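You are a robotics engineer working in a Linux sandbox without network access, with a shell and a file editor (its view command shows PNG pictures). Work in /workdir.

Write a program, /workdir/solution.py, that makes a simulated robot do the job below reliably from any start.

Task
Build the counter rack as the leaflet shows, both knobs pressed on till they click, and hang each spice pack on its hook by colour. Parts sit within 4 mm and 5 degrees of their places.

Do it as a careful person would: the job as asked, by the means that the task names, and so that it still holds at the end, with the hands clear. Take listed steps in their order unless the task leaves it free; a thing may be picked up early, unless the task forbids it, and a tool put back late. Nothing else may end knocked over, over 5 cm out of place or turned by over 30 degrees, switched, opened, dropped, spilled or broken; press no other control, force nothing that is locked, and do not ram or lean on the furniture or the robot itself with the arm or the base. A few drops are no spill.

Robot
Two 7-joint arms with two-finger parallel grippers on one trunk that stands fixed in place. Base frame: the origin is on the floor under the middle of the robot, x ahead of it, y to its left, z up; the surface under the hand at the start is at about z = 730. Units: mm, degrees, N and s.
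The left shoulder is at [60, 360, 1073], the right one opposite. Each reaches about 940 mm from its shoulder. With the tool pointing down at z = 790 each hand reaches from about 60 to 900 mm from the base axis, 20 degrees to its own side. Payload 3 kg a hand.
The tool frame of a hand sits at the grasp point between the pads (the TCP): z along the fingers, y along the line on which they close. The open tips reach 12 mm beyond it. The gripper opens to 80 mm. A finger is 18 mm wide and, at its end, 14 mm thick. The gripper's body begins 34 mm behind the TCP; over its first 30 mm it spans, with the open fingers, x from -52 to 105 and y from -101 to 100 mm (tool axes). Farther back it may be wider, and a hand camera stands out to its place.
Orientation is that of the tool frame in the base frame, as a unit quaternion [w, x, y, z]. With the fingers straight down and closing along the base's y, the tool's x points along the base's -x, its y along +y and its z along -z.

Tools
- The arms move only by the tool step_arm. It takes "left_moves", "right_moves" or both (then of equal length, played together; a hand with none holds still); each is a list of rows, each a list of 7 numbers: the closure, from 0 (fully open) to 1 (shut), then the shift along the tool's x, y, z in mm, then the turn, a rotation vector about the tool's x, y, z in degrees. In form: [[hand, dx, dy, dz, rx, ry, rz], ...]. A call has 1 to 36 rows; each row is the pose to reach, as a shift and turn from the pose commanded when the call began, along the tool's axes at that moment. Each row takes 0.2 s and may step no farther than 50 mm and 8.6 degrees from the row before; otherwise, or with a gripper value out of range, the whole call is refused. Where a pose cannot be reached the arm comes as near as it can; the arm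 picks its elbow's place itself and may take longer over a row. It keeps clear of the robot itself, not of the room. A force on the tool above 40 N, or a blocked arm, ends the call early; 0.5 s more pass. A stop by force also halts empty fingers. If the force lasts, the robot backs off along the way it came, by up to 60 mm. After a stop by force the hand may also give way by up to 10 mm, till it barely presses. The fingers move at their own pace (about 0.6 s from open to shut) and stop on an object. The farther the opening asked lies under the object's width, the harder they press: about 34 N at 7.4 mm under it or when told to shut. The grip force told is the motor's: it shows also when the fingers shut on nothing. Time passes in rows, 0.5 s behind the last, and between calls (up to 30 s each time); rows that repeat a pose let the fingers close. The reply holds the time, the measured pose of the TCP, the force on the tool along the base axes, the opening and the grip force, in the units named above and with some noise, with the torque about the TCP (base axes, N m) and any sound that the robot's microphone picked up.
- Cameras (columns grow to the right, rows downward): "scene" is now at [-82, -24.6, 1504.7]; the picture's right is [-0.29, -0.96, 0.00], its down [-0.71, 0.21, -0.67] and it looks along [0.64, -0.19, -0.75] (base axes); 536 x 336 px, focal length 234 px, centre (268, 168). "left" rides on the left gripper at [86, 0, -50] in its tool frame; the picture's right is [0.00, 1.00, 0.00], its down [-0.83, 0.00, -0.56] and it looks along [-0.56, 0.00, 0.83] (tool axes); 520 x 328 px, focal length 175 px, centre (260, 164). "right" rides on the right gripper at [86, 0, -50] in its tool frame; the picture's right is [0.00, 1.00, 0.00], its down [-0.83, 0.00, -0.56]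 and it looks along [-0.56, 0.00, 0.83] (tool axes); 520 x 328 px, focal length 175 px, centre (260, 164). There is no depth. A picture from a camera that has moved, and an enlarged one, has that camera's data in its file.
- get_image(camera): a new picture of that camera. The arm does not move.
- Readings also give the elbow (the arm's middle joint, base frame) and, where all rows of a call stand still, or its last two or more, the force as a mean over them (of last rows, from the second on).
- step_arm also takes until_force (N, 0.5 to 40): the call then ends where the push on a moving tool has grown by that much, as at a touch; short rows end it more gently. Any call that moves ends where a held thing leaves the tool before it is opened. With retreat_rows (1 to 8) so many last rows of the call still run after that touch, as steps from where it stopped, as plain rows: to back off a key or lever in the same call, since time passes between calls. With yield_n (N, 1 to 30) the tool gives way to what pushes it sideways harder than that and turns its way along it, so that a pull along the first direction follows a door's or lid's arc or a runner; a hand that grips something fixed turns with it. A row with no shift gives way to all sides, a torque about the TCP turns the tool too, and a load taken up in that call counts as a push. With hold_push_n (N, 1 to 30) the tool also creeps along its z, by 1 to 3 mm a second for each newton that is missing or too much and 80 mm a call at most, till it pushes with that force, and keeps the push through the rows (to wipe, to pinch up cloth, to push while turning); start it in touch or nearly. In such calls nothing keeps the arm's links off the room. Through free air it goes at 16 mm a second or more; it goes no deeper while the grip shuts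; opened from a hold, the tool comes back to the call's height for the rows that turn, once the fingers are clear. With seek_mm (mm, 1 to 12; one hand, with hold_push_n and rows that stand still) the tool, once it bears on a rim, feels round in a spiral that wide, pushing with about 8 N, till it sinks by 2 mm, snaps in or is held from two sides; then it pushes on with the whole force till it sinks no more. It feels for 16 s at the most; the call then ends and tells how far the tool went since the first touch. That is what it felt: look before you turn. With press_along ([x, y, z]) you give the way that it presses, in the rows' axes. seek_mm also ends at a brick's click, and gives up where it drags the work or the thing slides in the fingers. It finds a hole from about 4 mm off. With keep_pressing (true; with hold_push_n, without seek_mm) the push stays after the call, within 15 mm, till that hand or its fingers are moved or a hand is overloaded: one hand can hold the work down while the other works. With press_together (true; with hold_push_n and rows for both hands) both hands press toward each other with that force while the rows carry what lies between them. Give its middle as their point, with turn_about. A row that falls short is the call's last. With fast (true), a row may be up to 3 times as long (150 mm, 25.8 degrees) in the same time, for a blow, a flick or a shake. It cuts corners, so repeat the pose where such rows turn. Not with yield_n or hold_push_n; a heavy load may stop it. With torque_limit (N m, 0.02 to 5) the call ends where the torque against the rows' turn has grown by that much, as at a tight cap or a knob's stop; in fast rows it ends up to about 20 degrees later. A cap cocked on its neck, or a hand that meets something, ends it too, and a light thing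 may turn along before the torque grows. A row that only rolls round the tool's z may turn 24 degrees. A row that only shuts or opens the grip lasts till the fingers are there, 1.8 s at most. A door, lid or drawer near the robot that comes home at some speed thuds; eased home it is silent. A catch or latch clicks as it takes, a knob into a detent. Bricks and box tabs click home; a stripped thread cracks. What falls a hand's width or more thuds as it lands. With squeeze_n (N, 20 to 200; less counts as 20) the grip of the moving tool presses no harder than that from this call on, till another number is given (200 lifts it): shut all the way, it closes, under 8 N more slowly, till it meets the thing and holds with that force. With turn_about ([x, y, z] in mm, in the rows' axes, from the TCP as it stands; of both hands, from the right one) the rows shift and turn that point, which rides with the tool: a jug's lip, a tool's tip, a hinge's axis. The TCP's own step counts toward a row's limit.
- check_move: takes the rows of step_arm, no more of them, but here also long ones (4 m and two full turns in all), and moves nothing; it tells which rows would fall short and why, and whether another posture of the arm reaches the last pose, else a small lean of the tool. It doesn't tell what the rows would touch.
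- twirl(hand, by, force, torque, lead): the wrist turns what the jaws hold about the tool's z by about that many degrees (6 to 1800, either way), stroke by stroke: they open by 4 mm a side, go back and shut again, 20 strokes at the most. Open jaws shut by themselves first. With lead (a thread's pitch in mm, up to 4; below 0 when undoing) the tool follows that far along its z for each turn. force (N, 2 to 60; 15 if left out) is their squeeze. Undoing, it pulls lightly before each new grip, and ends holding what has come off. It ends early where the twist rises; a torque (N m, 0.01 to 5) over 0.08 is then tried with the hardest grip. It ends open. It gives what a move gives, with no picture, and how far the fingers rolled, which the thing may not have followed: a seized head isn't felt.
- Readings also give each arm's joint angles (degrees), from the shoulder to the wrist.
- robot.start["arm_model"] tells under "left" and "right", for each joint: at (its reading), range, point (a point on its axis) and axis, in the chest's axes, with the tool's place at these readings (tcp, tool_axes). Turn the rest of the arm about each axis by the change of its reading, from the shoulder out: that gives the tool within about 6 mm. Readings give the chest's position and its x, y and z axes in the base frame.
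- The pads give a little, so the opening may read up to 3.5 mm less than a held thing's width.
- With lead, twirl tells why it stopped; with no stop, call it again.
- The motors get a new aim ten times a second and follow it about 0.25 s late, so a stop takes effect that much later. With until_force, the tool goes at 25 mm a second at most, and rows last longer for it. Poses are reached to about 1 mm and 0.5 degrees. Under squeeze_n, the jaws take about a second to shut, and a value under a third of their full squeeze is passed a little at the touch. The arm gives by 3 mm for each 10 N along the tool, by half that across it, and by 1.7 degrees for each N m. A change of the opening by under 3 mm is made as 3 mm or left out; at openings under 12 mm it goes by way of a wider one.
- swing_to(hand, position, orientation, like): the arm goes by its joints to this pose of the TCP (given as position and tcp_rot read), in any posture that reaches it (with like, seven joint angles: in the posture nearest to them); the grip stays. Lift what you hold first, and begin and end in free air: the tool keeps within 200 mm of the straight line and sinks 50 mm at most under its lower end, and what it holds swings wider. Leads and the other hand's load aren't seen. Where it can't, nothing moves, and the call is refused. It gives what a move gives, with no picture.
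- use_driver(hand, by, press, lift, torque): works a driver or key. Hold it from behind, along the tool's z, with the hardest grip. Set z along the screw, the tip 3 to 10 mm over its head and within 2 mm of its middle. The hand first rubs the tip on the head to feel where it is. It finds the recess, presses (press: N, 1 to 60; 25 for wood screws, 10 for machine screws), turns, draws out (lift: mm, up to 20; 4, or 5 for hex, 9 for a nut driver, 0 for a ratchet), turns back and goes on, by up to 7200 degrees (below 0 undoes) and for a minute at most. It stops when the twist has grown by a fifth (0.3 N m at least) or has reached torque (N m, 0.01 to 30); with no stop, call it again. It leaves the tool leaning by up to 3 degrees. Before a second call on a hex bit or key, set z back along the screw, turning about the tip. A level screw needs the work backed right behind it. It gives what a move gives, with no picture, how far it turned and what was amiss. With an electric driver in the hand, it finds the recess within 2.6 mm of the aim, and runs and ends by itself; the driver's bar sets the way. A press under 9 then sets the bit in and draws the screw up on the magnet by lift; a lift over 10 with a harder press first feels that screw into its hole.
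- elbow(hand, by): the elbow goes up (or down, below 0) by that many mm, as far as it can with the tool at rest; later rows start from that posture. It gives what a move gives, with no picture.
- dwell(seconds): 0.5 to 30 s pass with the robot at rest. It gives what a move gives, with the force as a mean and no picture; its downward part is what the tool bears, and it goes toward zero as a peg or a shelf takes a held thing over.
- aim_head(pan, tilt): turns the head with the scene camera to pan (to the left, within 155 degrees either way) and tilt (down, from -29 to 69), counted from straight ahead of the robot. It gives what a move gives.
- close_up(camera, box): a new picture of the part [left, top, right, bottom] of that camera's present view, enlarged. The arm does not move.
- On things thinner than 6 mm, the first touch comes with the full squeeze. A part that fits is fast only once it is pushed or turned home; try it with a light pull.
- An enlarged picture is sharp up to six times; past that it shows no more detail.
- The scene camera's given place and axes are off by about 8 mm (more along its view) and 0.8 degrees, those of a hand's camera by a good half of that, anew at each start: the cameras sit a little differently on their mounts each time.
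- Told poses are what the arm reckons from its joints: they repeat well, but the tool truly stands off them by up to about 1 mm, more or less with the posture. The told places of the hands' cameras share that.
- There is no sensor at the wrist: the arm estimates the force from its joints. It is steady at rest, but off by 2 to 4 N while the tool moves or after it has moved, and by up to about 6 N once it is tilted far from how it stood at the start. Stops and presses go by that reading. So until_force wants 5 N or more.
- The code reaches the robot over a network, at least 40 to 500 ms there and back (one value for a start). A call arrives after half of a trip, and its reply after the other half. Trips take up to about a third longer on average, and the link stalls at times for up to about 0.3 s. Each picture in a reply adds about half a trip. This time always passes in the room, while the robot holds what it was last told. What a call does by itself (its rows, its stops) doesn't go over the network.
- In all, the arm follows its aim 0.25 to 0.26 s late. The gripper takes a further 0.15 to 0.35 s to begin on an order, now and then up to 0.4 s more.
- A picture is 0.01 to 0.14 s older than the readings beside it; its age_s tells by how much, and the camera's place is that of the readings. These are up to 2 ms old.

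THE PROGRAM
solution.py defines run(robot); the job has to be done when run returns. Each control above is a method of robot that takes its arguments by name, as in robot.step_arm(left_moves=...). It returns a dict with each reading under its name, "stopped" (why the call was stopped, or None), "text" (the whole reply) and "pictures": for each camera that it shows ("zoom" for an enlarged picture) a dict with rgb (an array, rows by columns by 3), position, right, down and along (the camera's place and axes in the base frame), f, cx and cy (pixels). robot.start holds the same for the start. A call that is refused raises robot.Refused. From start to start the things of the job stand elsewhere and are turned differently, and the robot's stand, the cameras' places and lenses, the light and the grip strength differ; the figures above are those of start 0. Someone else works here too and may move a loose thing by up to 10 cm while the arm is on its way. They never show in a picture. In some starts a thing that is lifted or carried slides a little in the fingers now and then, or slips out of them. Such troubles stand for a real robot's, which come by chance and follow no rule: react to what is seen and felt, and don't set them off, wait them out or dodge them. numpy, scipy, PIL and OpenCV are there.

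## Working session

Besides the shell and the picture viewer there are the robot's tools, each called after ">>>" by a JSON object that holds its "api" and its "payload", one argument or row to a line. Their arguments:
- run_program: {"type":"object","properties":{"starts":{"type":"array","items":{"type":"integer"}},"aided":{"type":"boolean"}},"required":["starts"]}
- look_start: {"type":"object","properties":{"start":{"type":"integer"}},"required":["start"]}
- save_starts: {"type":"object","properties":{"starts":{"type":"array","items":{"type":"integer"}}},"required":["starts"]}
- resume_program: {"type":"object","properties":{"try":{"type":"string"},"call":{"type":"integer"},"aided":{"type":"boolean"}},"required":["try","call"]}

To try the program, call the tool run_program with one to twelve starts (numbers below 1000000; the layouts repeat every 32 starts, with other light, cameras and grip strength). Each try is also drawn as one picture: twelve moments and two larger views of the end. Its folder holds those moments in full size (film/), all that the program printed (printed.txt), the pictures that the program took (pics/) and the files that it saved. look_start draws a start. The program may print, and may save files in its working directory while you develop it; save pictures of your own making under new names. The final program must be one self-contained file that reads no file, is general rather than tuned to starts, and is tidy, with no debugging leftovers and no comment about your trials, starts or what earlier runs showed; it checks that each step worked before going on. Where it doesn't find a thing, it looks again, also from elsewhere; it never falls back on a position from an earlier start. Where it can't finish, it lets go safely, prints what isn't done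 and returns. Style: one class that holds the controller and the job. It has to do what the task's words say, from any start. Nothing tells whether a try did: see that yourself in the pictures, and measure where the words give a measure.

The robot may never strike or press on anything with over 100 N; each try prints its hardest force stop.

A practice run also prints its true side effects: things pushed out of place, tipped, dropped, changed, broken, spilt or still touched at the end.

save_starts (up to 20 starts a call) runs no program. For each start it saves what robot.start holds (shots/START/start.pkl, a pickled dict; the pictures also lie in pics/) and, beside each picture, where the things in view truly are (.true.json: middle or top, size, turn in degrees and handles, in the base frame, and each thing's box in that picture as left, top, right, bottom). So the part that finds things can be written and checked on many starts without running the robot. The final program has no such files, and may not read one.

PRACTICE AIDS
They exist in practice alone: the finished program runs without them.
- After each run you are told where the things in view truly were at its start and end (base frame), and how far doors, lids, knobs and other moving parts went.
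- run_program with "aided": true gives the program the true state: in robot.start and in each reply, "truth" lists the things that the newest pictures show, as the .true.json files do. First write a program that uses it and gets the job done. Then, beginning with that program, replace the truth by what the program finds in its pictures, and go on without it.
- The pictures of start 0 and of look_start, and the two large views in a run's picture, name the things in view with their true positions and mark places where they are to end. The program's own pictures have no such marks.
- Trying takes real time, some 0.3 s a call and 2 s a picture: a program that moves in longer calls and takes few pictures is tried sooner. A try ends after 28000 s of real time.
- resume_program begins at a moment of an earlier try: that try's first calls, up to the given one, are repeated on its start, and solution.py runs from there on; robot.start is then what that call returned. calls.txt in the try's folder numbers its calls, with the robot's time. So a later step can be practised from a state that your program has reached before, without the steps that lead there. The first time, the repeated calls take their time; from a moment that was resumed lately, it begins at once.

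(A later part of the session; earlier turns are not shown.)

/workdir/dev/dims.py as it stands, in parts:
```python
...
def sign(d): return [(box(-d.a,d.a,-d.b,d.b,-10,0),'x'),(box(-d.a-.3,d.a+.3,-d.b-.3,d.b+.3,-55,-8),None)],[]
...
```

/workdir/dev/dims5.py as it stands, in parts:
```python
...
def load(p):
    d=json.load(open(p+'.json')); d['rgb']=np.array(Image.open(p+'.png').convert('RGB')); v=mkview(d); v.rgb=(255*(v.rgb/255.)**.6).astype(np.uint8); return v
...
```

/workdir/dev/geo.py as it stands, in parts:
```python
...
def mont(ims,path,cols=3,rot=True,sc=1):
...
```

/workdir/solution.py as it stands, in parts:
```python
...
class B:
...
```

View /tmp/a.png

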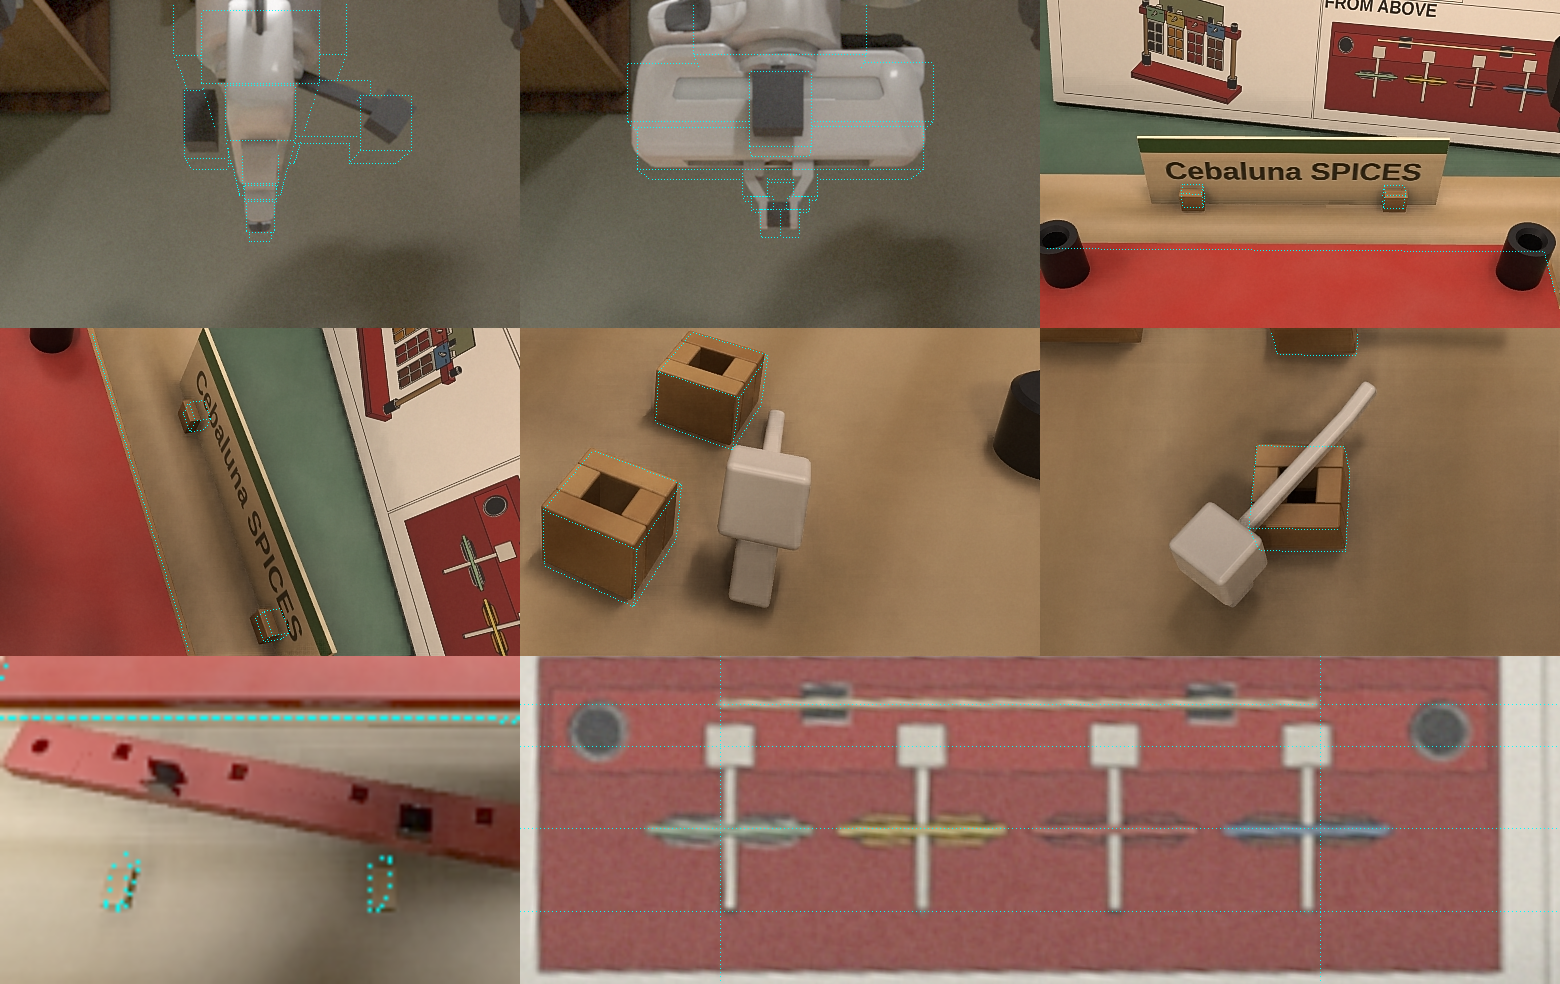

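```bash
cd /workdir; mkdir -p src; cat > src/a_geometry.py <<'E'
"""Builds the counter rack from its kit and hangs the spice packs on it.

Every part has a small solid model. The hand cameras find the parts by colour and fit the models to
the edges that they see: on the board, in the fingers and on the rack. Each part is fetched, measured
in the grip, put in and looked at again; one that slips or sits wrongly is found and fetched anew.

Poses are 4 x 4 matrices, in mm and degrees. The rack's frame lies on the work board under the middle
of the foot, with x toward the back, y to the left and z up. A part in its place has the same axes.
"""
from itertools import product
from types import SimpleNamespace as Bag

import cv2
import numpy as np
from scipy.spatial import ConvexHull
from scipy.spatial.transform import Rotation


# ---------------------------------------------------------------- poses

def turn(vector):
    return cv2.Rodrigues(np.radians(np.asarray(vector, float)))[0]


def turn_of(matrix):
    return np.degrees(cv2.Rodrigues(np.ascontiguousarray(matrix[:3, :3]))[0].ravel())


def pose(place=(0, 0, 0), axes=np.eye(3)):
    T = np.eye(4)
    T[:3, :3], T[:3, 3] = axes[:3, :3], place
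    return T


def shift(x=0, y=0, z=0):
    return pose((x, y, z))


def spin(x=0, y=0, z=0):
    return pose(axes=turn((x, y, z)))


def nudge(six):
    return pose(six[:3], turn(six[3:]))


def inverse(T):
    return pose(-T[:3, :3].T @ T[:3, 3], T[:3, :3].T)


def apply(T, points):
    return np.asarray(points, float) @ T[:3, :3].T + T[:3, 3]


def length(v):
    return np.linalg.norm(v, axis=-1)


def unit(v):
    return v / np.maximum(length(v), 1e-9)[..., None]


def angle(a, b):
    return np.degrees(np.arccos(np.clip(np.dot(a, b), -1, 1)))


def bearing(v):
    return np.degrees(np.arctan2(v[1], v[0]))


def wrap(degrees):
    return (degrees + 180) % 360 - 180


def swing(a, b):
    """The smallest turn that takes direction a to direction b."""
    return unit(np.cross(a, b)) * angle(a, b)


def gap(A, B):
    """Distance and angle between two poses."""
    return length(A[:3, 3] - B[:3, 3]), length(turn_of(A[:3, :3].T @ B[:3, :3]))


UP = np.array([0.0, 0.0, 1.0])
DOWN = spin(y=180)


def lean_and_yaw(tool):
    """A tool's attitude as a lean from straight down after a turn about the vertical."""
    lean = swing(-UP, tool[:3, 2])
    return lean, bearing(turn(-lean) @ -tool[:3, 0])


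# ---------------------------------------------------------------- arms

def arm_from(start, hand):
    model = start['arm_model'][hand]
    chest = pose(start['chest position'], np.array(start['chest axes']).T)
    limits = np.array(model['range'], float)
    return Bag(at=np.array(model['at']), low=limits[:, 0] + 7, high=limits[:, 1] - 7,
               points=apply(chest, model['point']), axes=unit(np.array(model['axis']) @ chest[:3, :3].T),
               tool=tool_in(start, hand), side=np.sign(model['axis'][0][2]))


def tool_in(reply, hand):
    w, x, y, z = reply[hand + '_tcp_rot']
    return pose(reply[hand + '_position'], Rotation.from_quat([x, y, z, w]).as_matrix())


def chain(arm, joints):
    """The tool's pose, and a point and the axis of each joint, at these joint angles."""
    R, t, points, axes = np.eye(3), np.zeros(3), [], []
    for point, axis, change in zip(arm.points, arm.axes, joints - arm.at):
        points.append(R @ point + t)
        axes.append(R @ axis)
        R = R @ turn(axis * change)
        t = points[-1] - R @ point
    return pose(t, R) @ arm.tool, np.array(points), np.array(axes)


def posture(arm, goal):
    """Joint angles, elbow up and clear of the limits, that reach the goal; None if there are none."""
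    heading = bearing(apply(goal, [0, 0, -200]) - arm.points[0])
    joints = np.array([arm.side * heading, 5, 0, 125, 0, 55, arm.side * (heading - lean_and_yaw(goal)[1])])
    ease = np.array([1, 1, 0.35, 1, 1, 1, 1])
    middle = (arm.low[6] + arm.high[6]) / 2
    for _ in range(25):
        tool, points, axes = chain(arm, joints)
        error = np.r_[(goal[:3, 3] - tool[:3, 3]) / 300, np.radians(turn_of(goal[:3, :3] @ tool[:3, :3].T))]
        if length(error) < 0.003:
            joints[6] = middle + wrap(joints[6] - middle)
            return joints if arm.low[6] < joints[6] < arm.high[6] and joints[3] > 38 else None
        J = np.r_[np.cross(axes, tool[:3, 3] - points).T / 300, axes.T] * ease
        step = np.degrees(ease * (J.T @ np.linalg.solve(J @ J.T + 1e-3 * np.eye(6), error)))
        joints += step / max(1, np.abs(step).max() / 30)
        joints[:6] = np.clip(joints, arm.low, arm.high)[:6]
    return None


E
cat > dev/collect.py <<'E'
import pickle, time
class M:
    def __init__(s,robot):
        s.robot=robot; s.state=robot.start; s.hand='right'; s.w=80; s.arm=arm_from(robot.start,'right'); s.out=[]; s.f=open('log.txt','w')
    def log(s,*a): print(*a,file=s.f,flush=True)
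    def tool(s): return tool_in(s.state,s.hand)
    def rows(s,poses,base,**kw):
        for k in range(0,len(poses),36):
            b=inverse(base); rows=[[1-s.w/80,*map(float,(b@T)[:3,3]),*map(float,Rotation.from_matrix((b@T)[:3,:3]).as_rotvec(degrees=True))] for T in poses[k:k+36]]
            s.state=s.robot.step_arm(**{s.hand+'_moves':rows},**kw); base=poses[k:k+36][-1]
            if s.state['stopped']: s.log('STOP',s.state['stopped']); break
    def go(s,G,step=45,**kw):
        S=s.tool(); q=posture(s.arm,G)
        if q is None: s.log('no IK',G[:3,3]); return False
        l0,y0=lean_and_yaw(S); l1,y1=lean_and_yaw(G)
        exp=bearing(G[:3,3]-s.arm.points[0])-bearing(S[:3,3]-s.arm.points[0])-s.arm.side*(q[6]-s.state[s.hand+'_joint angles'][6])
        dy=exp+wrap(y1-y0-exp)
        n=int(max(1,np.ceil(gap(S,G)[0]/step),np.ceil((abs(dy)+length(l1-l0))/8.3)))
        s.rows([pose(S[:3,3]+(G[:3,3]-S[:3,3])*t,spin(*(l0+(l1-l0)*t))@spin(z=y0+dy*t)@DOWN) for t in np.arange(1,n+1)/n],S,**kw)
        s.log('go',np.round(G[:3,3]),np.round(gap(s.tool(),G),2),np.round(q),s.state[s.hand+'_joint angles'])
        return True
    def grip(s,w,**kw): s.w=w; s.rows([s.tool()],s.tool(),**kw)
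    def shot(s,tag,P,z):
        cam=s.tool()@pose([86,0,-50],np.array([[0,-.8285,-.56],[1,0,0],[0,-.56,.8285]])); c=apply(inverse(cam),P); f=s.robot.start['pictures']['right']['f']
        W,H=260/z,164/z; u=np.clip(260+f*c[0]/c[2],W,520-W); v=np.clip(164+f*c[1]/c[2],H,328-H)
        r=s.robot.close_up(camera='right',box=[float(u-W),float(v-H),float(u+W),float(v+H)])
        s.out.append(dict(tag=tag,tool=s.tool(),w=s.state['right_grip_width'],pic=r['pictures']['zoom'],truth=s.truth()))
    def truth(s): return s.state['truth']
    def station(s,P,yaw,tilt,dist):
        R=spin(z=yaw)@spin(y=tilt)@DOWN
        return s.go(pose(P-R[:3,:3]@(np.array([86,0,-50])+dist*np.array([-.56,0,.8285])),R))
def run(robot):
    m=M(robot)
    sg=[t for t in robot.start['truth'] if t['name']=='card sign'][0]['centre']; O=np.array([sg[0]-107.5,sg[1],740.])
    L=tool_in(robot.start,'left'); R=m.tool()
    m.state=robot.step_arm(left_moves=[[0,0,0,(L[2,3]-1130)*k/4,0,0,0] for k in (1,2,3,4)],right_moves=[[0,0,0,(R[2,3]-1130)*k/4,0,0,0] for k in (1,2,3,4)])
    for h,sgn in (('left',1),('right',-1)):
        G=pose([290,sgn*700,1130],spin(z=sgn*55)@DOWN); q=posture(arm_from(robot.start,h),G); x,y,z,w=Rotation.from_matrix(G[:3,:3]).as_quat()
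        m.state=robot.swing_to(hand=h,position=G[:3,3].tolist(),orientation=[w,x,y,z],like=q.tolist()); m.log('swing',q,m.state[h+'_joint angles'],m.state['time_s'],m.state['stopped'])
    m.out.append(dict(tag='scene',pic=robot.get_image(camera='scene')['pictures']['scene'],O=O))
    p=m.out[0]['pic']; v=O+[200,0,60]-p['position']; u=p['cx']+p['f']*(v@p['right'])/(v@p['along']); w=p['cy']+p['f']*(v@p['down'])/(v@p['along'])
    m.out.append(dict(tag='leaf',pic=robot.close_up(camera='scene',box=[u-60,w-37,u+60,w+38])['pictures']['zoom']))
    F=O+[0,0,20]
    m.go(pose([450,-450,1100],DOWN))
    for yaw,tilt,d in [(0,10,400),(0,45,290),(-80,15,330),(-70,-10,420),(70,-10,420),(90,30,300),(160,25,330)]:
        if m.station(F,yaw,tilt,d): m.shot('cal',F,d/190)
    def sweep(tag,C,names):
        for yaw,tilt in [(0,12),(-85,3),(85,3)]:
            if not m.station(O+C,yaw,tilt,380): continue
            robot.get_image(camera='right'); m.state=robot.dwell(seconds=0.5)
            m.shot(tag+' wide',O+C,1.8)
            if yaw==0 or 'things' not in locals(): things=[t for t in m.truth() if any(n in t['name'] for n in names) and length(t['centre']-O-C)<290]
            for k,t in enumerate(things): m.shot(f"{tag} {t['name']} {k}",t['centre'],min(6,560/max(t['size']))); m.out[-1]['thing']=t
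    sweep('A',[-70,290,0],['hook','knob'] and ['display','knob']); sweep('B',[-100,-130,0],['rail','knob','pack','post','sign'])
    def drop(a,c,R,w):
        m.w=w; m.go(pose([*m.tool()[:2,3],1040],m.tool())); m.go(pose(O+[a[0],a[1],300],R))
        if not m.go(pose(O+a+[0,0,40],R)): return
        m.shot('pre',O+a,3); m.go(pose(O+a,R)); m.grip(0); m.go(pose(O+[a[0],a[1],300],R),step=25); m.go(pose(O+[c[0],c[1],300],R)); m.go(pose(O+c,R))
        m.shot('held',apply(m.tool(),[20,0,40]),1); m.shot('held',apply(m.tool(),[10,0,20]),2.5)
        m.grip(60)
    rng=np.random.default_rng(int(abs(robot.start['left_position'][0]*10))); j=lambda: np.r_[rng.uniform(-30,30,2),0]
    drop(np.array([107.5,0,52]),np.array([80,40,200])+j(),spin(z=90)@DOWN,25)
    drop(np.array([72.5,215,158]),np.array([40,170,215])+j(),DOWN,40)
    drop(np.array([-87.5,-221,123]),np.array([-90,-150,200])+j(),spin(z=90)@DOWN,25)
    drop(np.array([-87.5,-309,123]),np.array([-50,-20,200])+j(),spin(z=90)@DOWN,25)
    m.go(pose([*m.tool()[:2,3],1040],m.tool())); m.station(O+[-100,50,0],0,12,450); robot.get_image(camera='right'); m.state=robot.dwell(seconds=0.5); T=m.truth()
    for t in [t for t in T if t['name']=='post knob']:
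        a=t['centre']-O; a[2]=17; drop(a,np.array([-90,a[1]*.8,rng.uniform(80,220) if a[1]>0 else 220]),DOWN,40)
    for t in [t for t in T if t['name']=='display hook' and t['tilt']==0][:1]:
        drop(t['centre']-O+[24,0,14],np.array([-60,150,220]),DOWN,35)
    m.w=80; m.go(pose([*m.tool()[:2,3],1040],m.tool()))
    sweep('C',[-30,50,0],['display','knob','pepper','chilli','rack post','sign'])
    pickle.dump(m.out,open('log.pkl','wb'))
E
cat src/a_geometry.py dev/collect.py > solution.py
```

```text
(no output)
```

>>> {"api": "run_program", "payload": {
  "starts": [5],
  "aided": true
}}

```text
start 5: the program ran to its end; ended at 221 s after 184 calls; force stops 1, the hardest at 40 N; side effects: none; picture: runs/006_start5/film.png
truly, at the start (base frame, mm): rack post middle [670.0, -65.0, 833.0], turned -90.0 degrees; rack post middle [670.0, -495.0, 833.0], turned -90.0 degrees; hook rail middle [433.0, -312.0, 764.0], turned 115.0 degrees; display hook middle [623.0, -37.0, 745.0], turned 81.0 degrees; pepper pack middle [510.0, -520.0, 802.0], turned -90.0 degrees; display hook middle [477.0, -15.0, 748.0], turned -68.0 degrees; turmeric pack middle [600.0, -520.0, 802.0], turned -90.0 degrees; display hook middle [607.0, 67.0, 745.0], turned 32.0 degrees; chilli pack middle [510.0, -608.0, 802.0], turned -90.0 degrees; display hook middle [570.0, 143.0, 745.0], turned 80.0 degrees; cinnamon pack middle [600.0, -608.0, 802.0], turned -90.0 degrees; card sign middle [705.0, -280.0, 767.0], turned -90.0 degrees; post knob middle [417.0, -26.0, 750.0], turned 176.0 degrees; post knob middle [435.0, -485.0, 750.0], turned -90.0 degrees; rack foot middle [597.0, -280.0, 763.0], turned -90.0 degrees; counter rack work board middle [555.0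, -280.0, 753.0], turned -90.0 degrees
truly, at the end (base frame, mm): rack post middle [652.0, -93.0, 833.0], turned -91.0 degrees; rack post middle [670.0, -495.0, 833.0], turned -90.0 degrees; hook rail middle [433.0, -311.0, 764.0], turned 115.0 degrees; display hook middle [623.0, -37.0, 745.0], turned 81.0 degrees; pepper pack middle [440.0, -547.0, 745.0], turned -30.0 degrees; display hook middle [477.0, -15.0, 748.0], turned -69.0 degrees; turmeric pack middle [600.0, -520.0, 802.0], turned -90.0 degrees; display hook middle [607.0, 67.0, 745.0], turned 32.0 degrees; chilli pack middle [502.0, -205.0, 745.0], turned 176.0 degrees; display hook middle [570.0, 143.0, 745.0], turned 80.0 degrees; cinnamon pack middle [600.0, -608.0, 802.0], turned -90.0 degrees; card sign middle [656.0, -226.0, 771.0], turned -90.0 degrees; post knob middle [506.0, -75.0, 750.0], turned 176.0 degrees; post knob middle [538.0, -453.0, 752.0], turned -54.0 degrees; rack foot middle [597.0, -280.0, 763.0], turned -90.0 degrees; counter rack work board middle [555.0, -280.0, 753.0], turned -90.0 degrees
```

```bash
cd /workdir; cut -c1-170 runs/006_start5/log.txt | sed 's/  */ /g' | awk 'NR<=18 || /STOP|no IK/ || NR%4==0 {print NR": "$0}'
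```

```text
1: swing [-5.59640967e+01 -2.63927583e+01 -4.07840041e-03 1.36655082e+02
2:  -4.62357102e-03 6.97556763e+01 -9.71696143e-01] [-57.3, -26.4, 1.0, 136.7, 0.8, 69.7, -1.7] 4.8 None
3: swing [-5.58661531e+01 -2.63337633e+01 5.94044891e-03 1.36648170e+02
4:  -1.42775184e-03 6.96758726e+01 -8.69982030e-01] [-54.3, -26.4, -1.5, 136.7, -0.8, 69.6, -0.5] 7.4 None
5: go [ 450. -450. 1100.] [1.47 0.34] [-13. -27. 0. 142. 0. 65. -13.] [-28.4, -27.8, 13.7, 141.5, 7.3, 65.8, -19.0]
6: go [ 510. -280. 1061.] [1.18 0.46] [ 9. -9. 0. 129. 2. 70. 9.] [-20.9, -10.5, 29.3, 128.7, 6.3, 70.7, 4.8]
7: go [ 678. -280. 949.] [1.34 0.35] [ 6. 59. 0. 44. 5. 121. 7.] [-5.0, 61.7, 24.8, 43.1, -11.8, 122.4, 13.8]
8: go [ 591. -243. 1001.] [0.53 0.27] [ 8. 4. 0. 124. 19. 53. 77.] [-13.1, 4.6, 22.0, 124.4, 17.1, 52.8, 78.3]
9: go [ 530. -93. 1028.] [1.05 0.38] [ 33. 3. -0. 122. -12. 58. 109.] [1.1, 3.3, 31.8, 121.6, -13.7, 58.9, 110.5]
10: go [ 530. -467. 1028.] [1.28 0.31] [-16. -9. 0. 136. 13. 53. -93.] [-9.3, -8.5, -6.3, 135.7, 11.6, 52.4, -92.9]
11: go [ 598. -252. 973.] [0.89 0.49] [ 20. 12. -1. 118. -31. 64. -53.] [6.9, 13.2, 13.3, 116.9, -33.9, 66.3, -51.2]
12: go [ 593. -278. 1004.] [0.47 0.6 ] [ 9. -3. -0. 140. -30. 24. -125.] [-1.4, -3.5, 10.3, 140.4, -29.5, 23.1, -126.2]
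13: go [ 459. 10. 1025.] [1.31 0.46] [ 40. 7. 0. 115. 8. 67. 37.] [14.7, 8.0, 26.7, 114.7, 4.8, 67.6, 39.7]
14: no IK [ 517.67178735 122.33698468 1011.10325894]
15: go [ 518. -102. 1011.] [0.83 0.31] [ 30. 1. -0. 126. -3. 54. -53.] [6.6, 1.1, 23.4, 126.3, -3.5, 54.5, -53.2]
16: go [ 429. -410. 1025.] [0.96 0.46] [ -7. -21. -0. 145. -2. 67. -6.] [-17.4, -21.0, 9.8, 145.6, 2.4, 66.9, -9.7]
17: go [ 488. -298. 1011.] [0.78 0.2 ] [ 7. -15. 0. 145. 4. 50. 90.] [-21.9, -17.4, 28.9, 144.7, 14.3, 51.6, 81.8]
18: go [ 488. -522. 1011.] [0.64 0.3 ] [ -20. -11. -0. 141. -4. 50. -102.] [-14.2, -11.5, -5.7, 141.2, -5.1, 49.5, -101.4]
20: go [ 705. -280. 1040.] [0.68 0.37] [ 7. 19. 0. 97. 0. 63. -83.] [0.7, 19.6, 7.3, 96.8, -2.9, 64.1, -81.0]
24: go [ 656. -224. 1040.] [0.3 0.27] [ 13. 12. 0. 107. 0. 60. -77.] [2.2, 12.5, 11.4, 107.3, -2.7, 60.4, -75.2]
28: go [670. -65. 938.] [0.83 0.32] [26. 30. 0. 96. -0. 54. 26.] [20.9, 30.4, 5.7, 95.7, -3.3, 53.9, 27.5]
32: go [652. -91. 955.] [1.06 0.41] [ 24. 24. 0. 103. -0. 53. 24.] [19.6, 24.4, 5.3, 102.8, -2.8, 52.8, 26.4]
36: go [ 510. -501. 863.] [0.84 0.53] [ -17. 9. 0. 143. 0. 28. -107.] [-2.8, 9.6, -13.9, 142.9, 4.3, 27.9, -110.0]
40: go [ 491. -429. 1040.] [0.41 0.11] [ -9. -17. 0. 142. -0. 55. -99.] [0.4, -17.3, -9.1, 141.9, -3.5, 55.1, -96.4]
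44: go [ 510. -589. 1040.] [0.35 0.44] [ -27. -5. 0. 130. 0. 56. -117.] [-6.7, -5.6, -20.0, 129.5, -1.9, 55.9, -115.8]
48: go [ 402. -230. 1090.] [0.91 0.37] [ 19. -26. 0. 140. 4. 77. 18.] [2.9, -26.5, 14.3, 139.9, 9.3, 77.9, 12.2]
52: go [417. -26. 757.] [0.75 0.32] [ 43. 28. 0. 137. -0. 15. 43.] [21.5, 29.8, 16.9, 135.7, -28.9, 17.6, 64.3]
56: go [ 507. -75. 1040.] [0.22 0.16] [ 32. -1. 0. 125. 0. 56. 32.] [4.0, -1.5, 28.3, 125.0, 1.1, 56.1, 31.8]
59: STOP stopped in row 1 (right hand): the force on the tool passed its limit at 40 N (the readings are from after the stop); the commanded pose is now the measured one
60: go [ 432. -483. 757.] [5.42 0.38] [-18. 21. 0. 154. 0. 5. -18.] [-15.7, 19.4, -1.6, 154.6, 4.4, 6.3, -21.5]
64: go [ 509. -442. 1040.] [0.64 0.11] [-10. -14. 0. 139. 0. 55. -10.] [-10.0, -13.7, -0.4, 138.8, 0.0, 54.7, -10.2]
```

View /workdir/runs/006_start5/film.png

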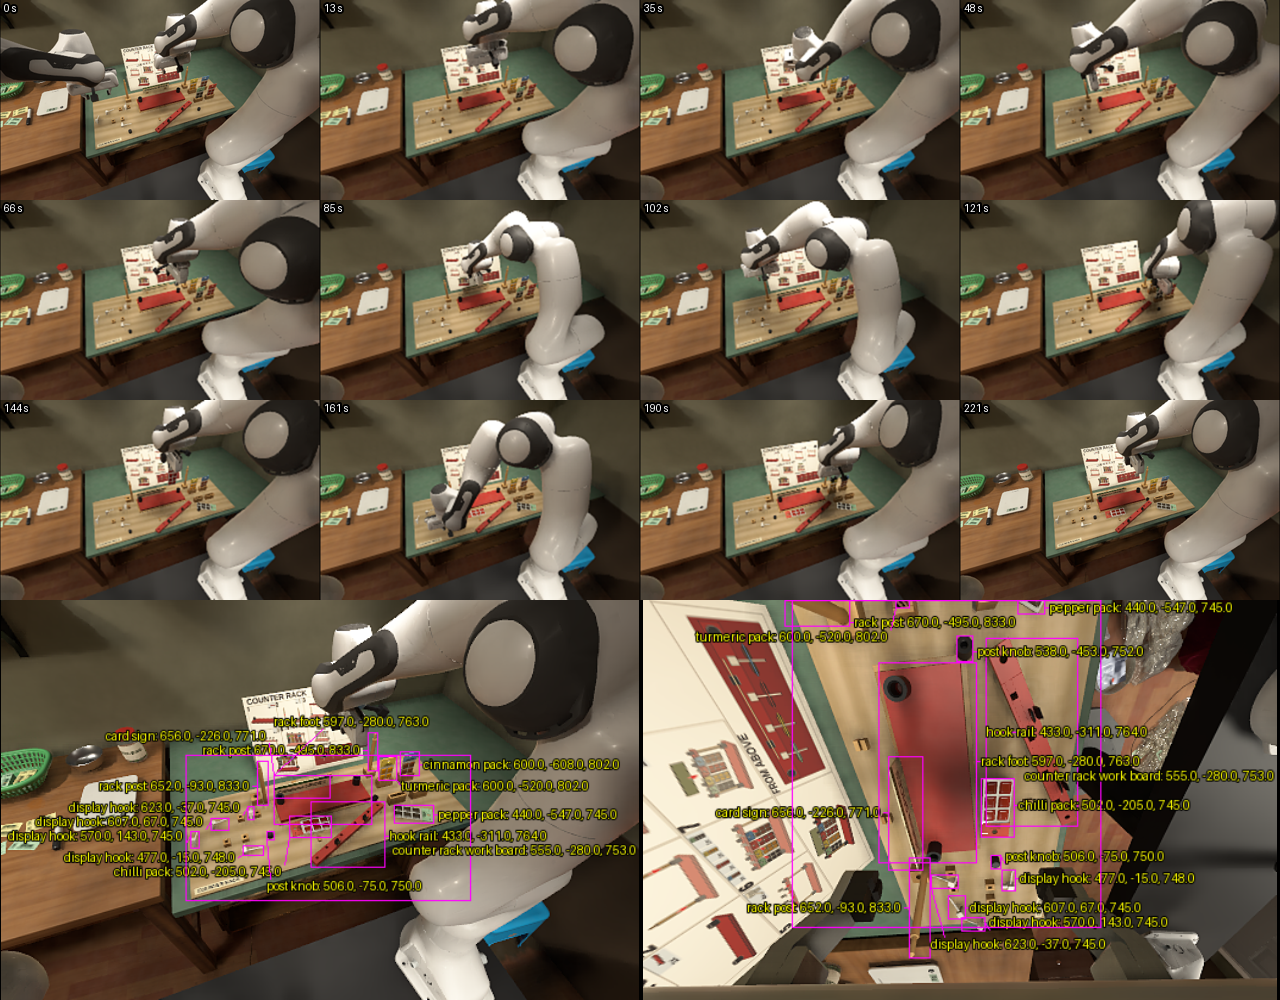

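```bash
cd /workdir; python3 - <<'E'
s=open('dev/collect.py').read()
s=s.replace("m.go(pose(O+a,R)); m.grip(0)","m.go(pose(O+a,R),until_force=8); m.grip(0)").replace("(0,45,290)","(0,35,310)").replace("np.array([80,40,200])","np.array([90,40,rng.uniform(150,270)])").replace("np.array([40,170,215])","np.array([20,170,rng.uniform(215,250)])")
open('dev/collect.py','w').write(s)
E
cat src/a_geometry.py dev/collect.py > solution.py
```

```text
(no output)
```

>>> {"api": "run_program", "payload": {
  "starts": [3,6,7,8,12,15],
  "aided": true
}}

```text
start 3: the program ran to its end; ended at 208 s after 202 calls; force stops 1, the hardest at 40 N; side effects: none; picture: runs/007_start3/film.png
truly, at the start (base frame, mm): rack post middle [620.0, -65.0, 833.0], turned -90.0 degrees; rack post middle [620.0, -495.0, 833.0], turned -90.0 degrees; hook rail middle [396.0, -280.0, 765.0], turned -90.0 degrees; display hook middle [522.0, -59.0, 753.0], turned 98.0 degrees; pepper pack middle [460.0, -520.0, 802.0], turned -90.0 degrees; display hook middle [446.0, 0.0, 756.0], turned -90.0 degrees; turmeric pack middle [550.0, -520.0, 802.0], turned -90.0 degrees; display hook middle [555.0, 59.0, 745.0], turned 161.0 degrees; chilli pack middle [460.0, -608.0, 802.0], turned -90.0 degrees; display hook middle [446.0, 55.0, 756.0], turned -90.0 degrees; cinnamon pack middle [550.0, -608.0, 802.0], turned -90.0 degrees; card sign middle [655.0, -280.0, 767.0], turned -90.0 degrees; post knob middle [442.0, -129.0, 750.0], turned 159.0 degrees; post knob middle [423.0, -472.0, 750.0], turned -113.0 degrees; rack foot middle [548.0, -280.0, 763.0], turned -90.0 degrees; counter rack work board middle [505.0, -280.0, 753.0], turned -90.0 degrees
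truly, at the end (base frame, mm): rack post middle [544.0, -16.0, 771.0], turned -62.0 degrees; rack post middle [620.0, -495.0, 833.0], turned -90.0 degrees; hook rail middle [396.0, -280.0, 765.0], turned -90.0 degrees; display hook middle [518.0, -58.0, 752.0], turned 111.0 degrees; pepper pack middle [472.0, -441.0, 802.0], turned -89.0 degrees; display hook middle [438.0, -130.0, 745.0], turned -89.0 degrees; turmeric pack middle [550.0, -520.0, 802.0], turned -90.0 degrees; display hook middle [555.0, 64.0, 745.0], turned 159.0 degrees; chilli pack middle [456.0, -347.0, 773.0], turned -89.0 degrees; display hook middle [446.0, 55.0, 756.0], turned -90.0 degrees; cinnamon pack middle [550.0, -608.0, 802.0], turned -90.0 degrees; card sign middle [651.0, -243.0, 781.0], turned -90.0 degrees; post knob middle [457.0, -159.0, 750.0], turned 160.0 degrees; post knob middle [423.0, -472.0, 750.0], turned -113.0 degrees; rack foot middle [548.0, -280.0, 763.0], turned -90.0 degrees; counter rack work board middle [505.0, -280.0, 753.0], turned -90.0 degrees

start 6: the program ran to its end; ended at 219 s after 202 calls; force stops 1, the hardest at 40 N; side effects: none; picture: runs/007_start6/film.png
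truly, at the start (base frame, mm): rack post middle [720.0, -65.0, 833.0], turned -90.0 degrees; rack post middle [720.0, -495.0, 833.0], turned -90.0 degrees; hook rail middle [521.0, -261.0, 761.0], turned 96.0 degrees; display hook middle [631.0, -55.0, 756.0], turned -90.0 degrees; pepper pack middle [560.0, -520.0, 802.0], turned -90.0 degrees; display hook middle [479.0, -3.0, 745.0], turned -56.0 degrees; turmeric pack middle [650.0, -520.0, 802.0], turned -90.0 degrees; display hook middle [593.0, -7.0, 753.0], turned -74.0 degrees; chilli pack middle [560.0, -608.0, 802.0], turned -90.0 degrees; display hook middle [606.0, 68.0, 745.0], turned 25.0 degrees; cinnamon pack middle [650.0, -608.0, 802.0], turned -90.0 degrees; card sign middle [755.0, -280.0, 767.0], turned -90.0 degrees; post knob middle [469.0, -67.0, 750.0], turned -104.0 degrees; post knob middle [456.0, -414.0, 750.0], turned 97.0 degrees; counter rack work board middle [605.0, -280.0, 753.0], turned -90.0 degrees; rack foot middle [648.0, -280.0, 763.0], turned -90.0 degrees
truly, at the end (base frame, mm): rack post middle [653.0, -127.0, 849.0], turned -90.0 degrees; rack post middle [720.0, -495.0, 833.0], turned -90.0 degrees; hook rail middle [521.0, -261.0, 761.0], turned 96.0 degrees; display hook middle [631.0, -55.0, 756.0], turned -90.0 degrees; pepper pack middle [559.0, -361.0, 767.0], turned -87.0 degrees; display hook middle [479.0, -3.0, 745.0], turned -56.0 degrees; turmeric pack middle [650.0, -520.0, 802.0], turned -90.0 degrees; display hook middle [593.0, -7.0, 753.0], turned -74.0 degrees; chilli pack middle [623.0, -308.0, 818.0], turned -90.0 degrees; display hook middle [606.0, 68.0, 745.0], turned 25.0 degrees; cinnamon pack middle [650.0, -608.0, 802.0], turned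 -90.0 degrees; card sign middle [785.0, -217.0, 744.0], turned -88.0 degrees; post knob middle [558.0, -109.0, 750.0], turned -105.0 degrees; post knob middle [557.0, -388.0, 801.0], turned 99.0 degrees; rack foot middle [648.0, -280.0, 763.0], turned -90.0 degrees; counter rack work board middle [605.0, -280.0, 753.0], turned -90.0 degrees

start 7: the program ran to its end; ended at 181 s after 174 calls; force stops 0; side effects: none; picture: runs/007_start7/film.png
truly, at the start (base frame, mm): rack post middle [570.0, -65.0, 833.0], turned -90.0 degrees; rack post middle [570.0, -495.0, 833.0], turned -90.0 degrees; hook rail middle [376.0, -287.0, 761.0], turned 85.0 degrees; display hook middle [481.0, -55.0, 756.0], turned -90.0 degrees; pepper pack middle [410.0, -520.0, 802.0], turned -90.0 degrees; display hook middle [396.0, 0.0, 756.0], turned -90.0 degrees; turmeric pack middle [500.0, -520.0, 802.0], turned -90.0 degrees; display hook middle [507.0, 31.0, 745.0], turned 111.0 degrees; chilli pack middle [410.0, -608.0, 802.0], turned -90.0 degrees; display hook middle [432.0, 74.0, 745.0], turned -88.0 degrees; cinnamon pack middle [500.0, -608.0, 802.0], turned -90.0 degrees; card sign middle [605.0, -280.0, 767.0], turned -90.0 degrees; rack foot middle [498.0, -280.0, 763.0], turned -90.0 degrees; counter rack work board middle [455.0, -280.0, 753.0], turned -90.0 degrees; counter rack leaflet middle [784.0, -285.0, 863.0], turned -85.0 degrees; kitchen scale tare button middle [614.0, 345.0, 779.0], slid to -0.0 (shut 0.0, open 2.0)
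truly, at the end (base frame, mm): rack post middle [416.0, -68.0, 747.0], turned 85.0 degrees; rack post middle [570.0, -495.0, 833.0], turned -90.0 degrees; hook rail middle [372.0, -287.0, 757.0], turned 86.0 degrees; display hook middle [394.0, -124.0, 748.0], turned -132.0 degrees; pepper pack middle [457.0, -524.0, 761.0], turned -10.0 degrees; display hook middle [396.0, 0.0, 756.0], turned -90.0 degrees; turmeric pack middle [500.0, -520.0, 802.0], turned -90.0 degrees; display hook middle [507.0, 31.0, 745.0], turned 111.0 degrees; chilli pack middle [360.0, -289.0, 761.0], turned -87.0 degrees; display hook middle [432.0, 74.0, 745.0], turned -87.0 degrees; cinnamon pack middle [500.0, -608.0, 802.0], turned -90.0 degrees; card sign middle [601.0, -222.0, 755.0], turned -90.0 degrees; post knob middle [407.0, -91.0, 750.0], turned 37.0 degrees; post knob middle [287.0, -430.0, 750.0], turned -120.0 degrees; rack foot middle [497.0, -280.0, 763.0], turned -90.0 degrees; counter rack work board middle [455.0, -280.0, 753.0], turned -90.0 degrees
truly, parts that move: kitchen scale tare button slides from 0 (shut) to 2 (open) mm: -0 at the start, -0 to -0 on the way, -0 at the end

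start 8: the program ran to its end; ended at 226 s after 187 calls; force stops 0; side effects: none; picture: runs/007_start8/film.png
truly, at the start (base frame, mm): rack post middle [670.0, -115.0, 833.0], turned -90.0 degrees; rack post middle [670.0, -545.0, 833.0], turned -90.0 degrees; hook rail middle [438.0, -261.0, 765.0], turned -83.0 degrees; display hook middle [567.0, -79.0, 748.0], turned -124.0 degrees; pepper pack middle [510.0, -570.0, 802.0], turned -90.0 degrees; display hook middle [435.0, -22.0, 745.0], turned -12.0 degrees; turmeric pack middle [600.0, -570.0, 802.0], turned -90.0 degrees; display hook middle [540.0, -18.0, 745.0], turned -91.0 degrees; chilli pack middle [510.0, -658.0, 802.0], turned -90.0 degrees; display hook middle [492.0, 80.0, 745.0], turned 162.0 degrees; cinnamon pack middle [600.0, -658.0, 802.0], turned -90.0 degrees; card sign middle [705.0, -330.0, 767.0], turned -90.0 degrees; post knob middle [379.0, -66.0, 750.0], turned 171.0 degrees; post knob middle [397.0, -564.0, 750.0], turned -84.0 degrees; counter rack work board middle [555.0, -330.0, 753.0], turned -90.0 degrees; rack foot middle [598.0, -330.0, 763.0], turned -90.0 degrees
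truly, at the end (base frame, mm): rack post middle [621.0, -180.0, 879.0], turned -90.0 degrees; rack post middle [670.0, -545.0, 833.0], turned -90.0 degrees; hook rail middle [438.0, -261.0, 765.0], turned -83.0 degrees; display hook middle [567.0, -79.0, 748.0], turned -122.0 degrees; pepper pack middle [516.0, -469.0, 802.0], turned -90.0 degrees; display hook middle [435.0, -22.0, 745.0], turned -12.0 degrees; turmeric pack middle [600.0, -570.0, 802.0], turned -90.0 degrees; display hook middle [540.0, -18.0, 745.0], turned -91.0 degrees; chilli pack middle [561.0, -355.0, 818.0], turned -90.0 degrees; display hook middle [492.0, 80.0, 745.0], turned 162.0 degrees; cinnamon pack middle [600.0, -658.0, 802.0], turned -90.0 degrees; card sign middle [675.0, -300.0, 767.0], turned -90.0 degrees; post knob middle [507.0, -119.0, 750.0], turned 171.0 degrees; post knob middle [505.0, -517.0, 750.0], turned -84.0 degrees; rack foot middle [597.0, -330.0, 763.0], turned -90.0 degrees; counter rack work board middle [555.0, -330.0, 753.0], turned -90.0 degrees

start 12: the program ran to its end; ended at 204 s after 200 calls; force stops 0; side effects: none; picture: runs/007_start12/film.png
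truly, at the start (base frame, mm): rack post middle [770.0, -165.0, 833.0], turned -90.0 degrees; rack post middle [770.0, -595.0, 833.0], turned -90.0 degrees; hook rail middle [518.0, -383.0, 763.0], turned 101.0 degrees; display hook middle [681.0, -155.0, 756.0], turned -90.0 degrees; pepper pack middle [610.0, -620.0, 802.0], turned -90.0 degrees; display hook middle [609.0, -153.0, 745.0], turned -11.0 degrees; turmeric pack middle [700.0, -620.0, 802.0], turned -90.0 degrees; display hook middle [690.0, -92.0, 745.0], turned 3.0 degrees; chilli pack middle [610.0, -708.0, 802.0], turned -90.0 degrees; display hook middle [574.0, -10.0, 745.0], turned 150.0 degrees; cinnamon pack middle [700.0, -708.0, 802.0], turned -90.0 degrees; card sign middle [805.0, -380.0, 767.0], turned -90.0 degrees; post knob middle [502.0, -165.0, 750.0], turned 64.0 degrees; post knob middle [479.0, -647.0, 750.0], turned -69.0 degrees
truly, at the end (base frame, mm): rack post middle [822.0, -181.0, 747.0], turned -75.0 degrees; rack post middle [770.0, -595.0, 833.0], turned -90.0 degrees; hook rail middle [517.0, -383.0, 763.0], turned 100.0 degrees; display hook middle [567.0, -230.0, 745.0], turned -92.0 degrees; pepper pack middle [587.0, -471.0, 745.0], turned -175.0 degrees; display hook middle [609.0, -153.0, 745.0], turned -11.0 degrees; turmeric pack middle [700.0, -620.0, 802.0], turned -90.0 degrees; display hook middle [690.0, -92.0, 745.0], turned 3.0 degrees; chilli pack middle [575.0, -403.0, 758.0], turned -89.0 degrees; display hook middle [574.0, -10.0, 745.0], turned 150.0 degrees; cinnamon pack middle [700.0, -708.0, 802.0], turned -90.0 degrees; card sign middle [812.0, -340.0, 779.0], turned -90.0 degrees; post knob middle [606.0, -208.0, 750.0], turned 63.0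 degrees; post knob middle [607.0, -593.0, 786.0], turned -69.0 degrees; rack foot middle [697.0, -380.0, 763.0], turned -90.0 degrees; counter rack work board middle [655.0, -380.0, 753.0], turned -90.0 degrees

start 15: the program ran to its end; ended at 168 s after 150 calls; force stops 0; side effects: none; picture: runs/007_start15/film.png
truly, at the start (base frame, mm): rack post middle [520.0, -15.0, 833.0], turned -90.0 degrees; rack post middle [520.0, -445.0, 833.0], turned -90.0 degrees; hook rail middle [329.0, -171.0, 757.0], turned -88.0 degrees; display hook middle [431.0, -5.0, 756.0], turned -90.0 degrees; pepper pack middle [360.0, -470.0, 802.0], turned -90.0 degrees; display hook middle [346.0, 50.0, 756.0], turned -90.0 degrees; turmeric pack middle [450.0, -470.0, 802.0], turned -90.0 degrees; display hook middle [467.0, 71.0, 745.0], turned -75.0 degrees; chilli pack middle [360.0, -558.0, 802.0], turned -90.0 degrees; display hook middle [366.0, 177.0, 745.0], turned 173.0 degrees; cinnamon pack middle [450.0, -558.0, 802.0], turned -90.0 degrees; card sign middle [555.0, -230.0, 767.0], turned -90.0 degrees; post knob middle [313.0, 13.0, 750.0], turned 42.0 degrees; counter rack leaflet middle [711.0, -257.0, 863.0], turned -89.0 degrees; rack foot middle [447.0, -230.0, 763.0], turned -90.0 degrees; counter rack work board middle [405.0, -230.0, 753.0], turned -90.0 degrees
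truly, at the end (base frame, mm): rack post middle [501.0, 36.0, 747.0], turned -12.0 degrees; rack post middle [520.0, -445.0, 833.0], turned -90.0 degrees; hook rail middle [329.0, -170.0, 757.0], turned -88.0 degrees; display hook middle [333.0, -79.0, 762.0], turned 11.0 degrees; pepper pack middle [360.0, -470.0, 802.0], turned -90.0 degrees; display hook middle [346.0, 50.0, 756.0], turned -90.0 degrees; turmeric pack middle [450.0, -470.0, 802.0], turned -90.0 degrees; display hook middle [445.0, 88.0, 748.0], turned -116.0 degrees; chilli pack middle [352.0, -371.0, 753.0], turned -10.0 degrees; display hook middle [366.0, 177.0, 745.0], turned 173.0 degrees; cinnamon pack middle [450.0, -558.0, 802.0], turned -90.0 degrees; card sign middle [518.0, -197.0, 756.0], turned -91.0 degrees; post knob middle [270.0, 95.0, 750.0], turned 46.0 degrees; post knob middle [274.0, -371.0, 750.0], turned -96.0 degrees; rack foot middle [447.0, -230.0, 763.0], turned -90.0 degrees; counter rack work board middle [405.0, -230.0, 753.0], turned -90.0 degrees
```

```bash
cd /workdir; mkdir -p data; for d in runs/006_start5 runs/007_start*; do cp $d/log.pkl data/c${d##*start}.pkl; done; grep -B1 -A1 STOP runs/007_start{3,6}/log.txt | cut -c1-130 | sed 's/  */ /g' | head -24; cd dev; cat > v1.py <<'E'
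from geo import *
import pickle
ims=[];ims2=[]
for s in (3,5,6,7,8,12,15):
    L=pickle.load(open(f'../data/c{s}.pkl','rb'))
    ims2.append(L[1]['pic']['rgb'][90:250,130:400])
    W=[l for l in L if l['tag']=='C wide']
    ims.append(W[0]['pic']['rgb'])
    if s in (3,6,7,12,15): ims.append([l for l in L if l['tag']=='A wide'][0]['pic']['rgb'])
mont(ims,'/tmp/a.png'); mont(ims2,'/tmp/b.png',4,rot=False,sc=1.2)
E
python3 v1.py
```

```text
runs/007_start3/log.txt-go [ 423. -472. 1040.] [1.44 0.16] [-17. -28. 0. 151. 0. 56. -17.] [-3.5, -28.6, -13.3, 151.2, -7.7, 
runs/007_start3/log.txt:STOP stopped in row 6 (right hand): the force on the tool passed its limit at 40 N (the readings are from 
runs/007_start3/log.txt-go [ 423. -472. 797.] [21.22 3.71] [-17. 11. 0. 159. 0. 10. -17.] [-4.9, 8.0, -9.4, 159.4, 15.3, 9
runs/007_start3/log.txt:STOP stopped in row 1 (right hand): the force on the tool changed by as much as was asked; the commanded p
runs/007_start3/log.txt-go [ 423. -472. 757.] [60.43 3.73] [-17. 20. 0. 156. 0. 4. -17.] [-4.8, 7.9, -9.6, 159.4, 15.0, 9
--
runs/007_start6/log.txt-go [ 655. -55. 1040.] [0.83 0.54] [27. 23. 0. 92. -0. 65. 27.] [10.0, 24.0, 20.6, 91.9, -9.6, 65.8, 33.2
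runs/007_start6/log.txt:STOP stopped in row 5 (right hand): the force on the tool passed its limit at 40 N (the readings are from 
runs/007_start6/log.txt-go [655. -55. 810.] [98.51 0.34] [27. 41. -0. 99. -0. 40. 27.] [11.5, 32.9, 18.0, 98.3, -12.9, 51.1, 34.9
runs/007_start6/log.txt:STOP stopped in row 1 (right hand): the force on the tool changed by as much as was asked; the commanded p
runs/007_start6/log.txt-go [655. -55. 770.] [138.12 0.81] [27. 46. -0. 97. -0. 37. 27.] [11.8, 33.0, 17.7, 98.0, -13.2, 51.3, 35
```

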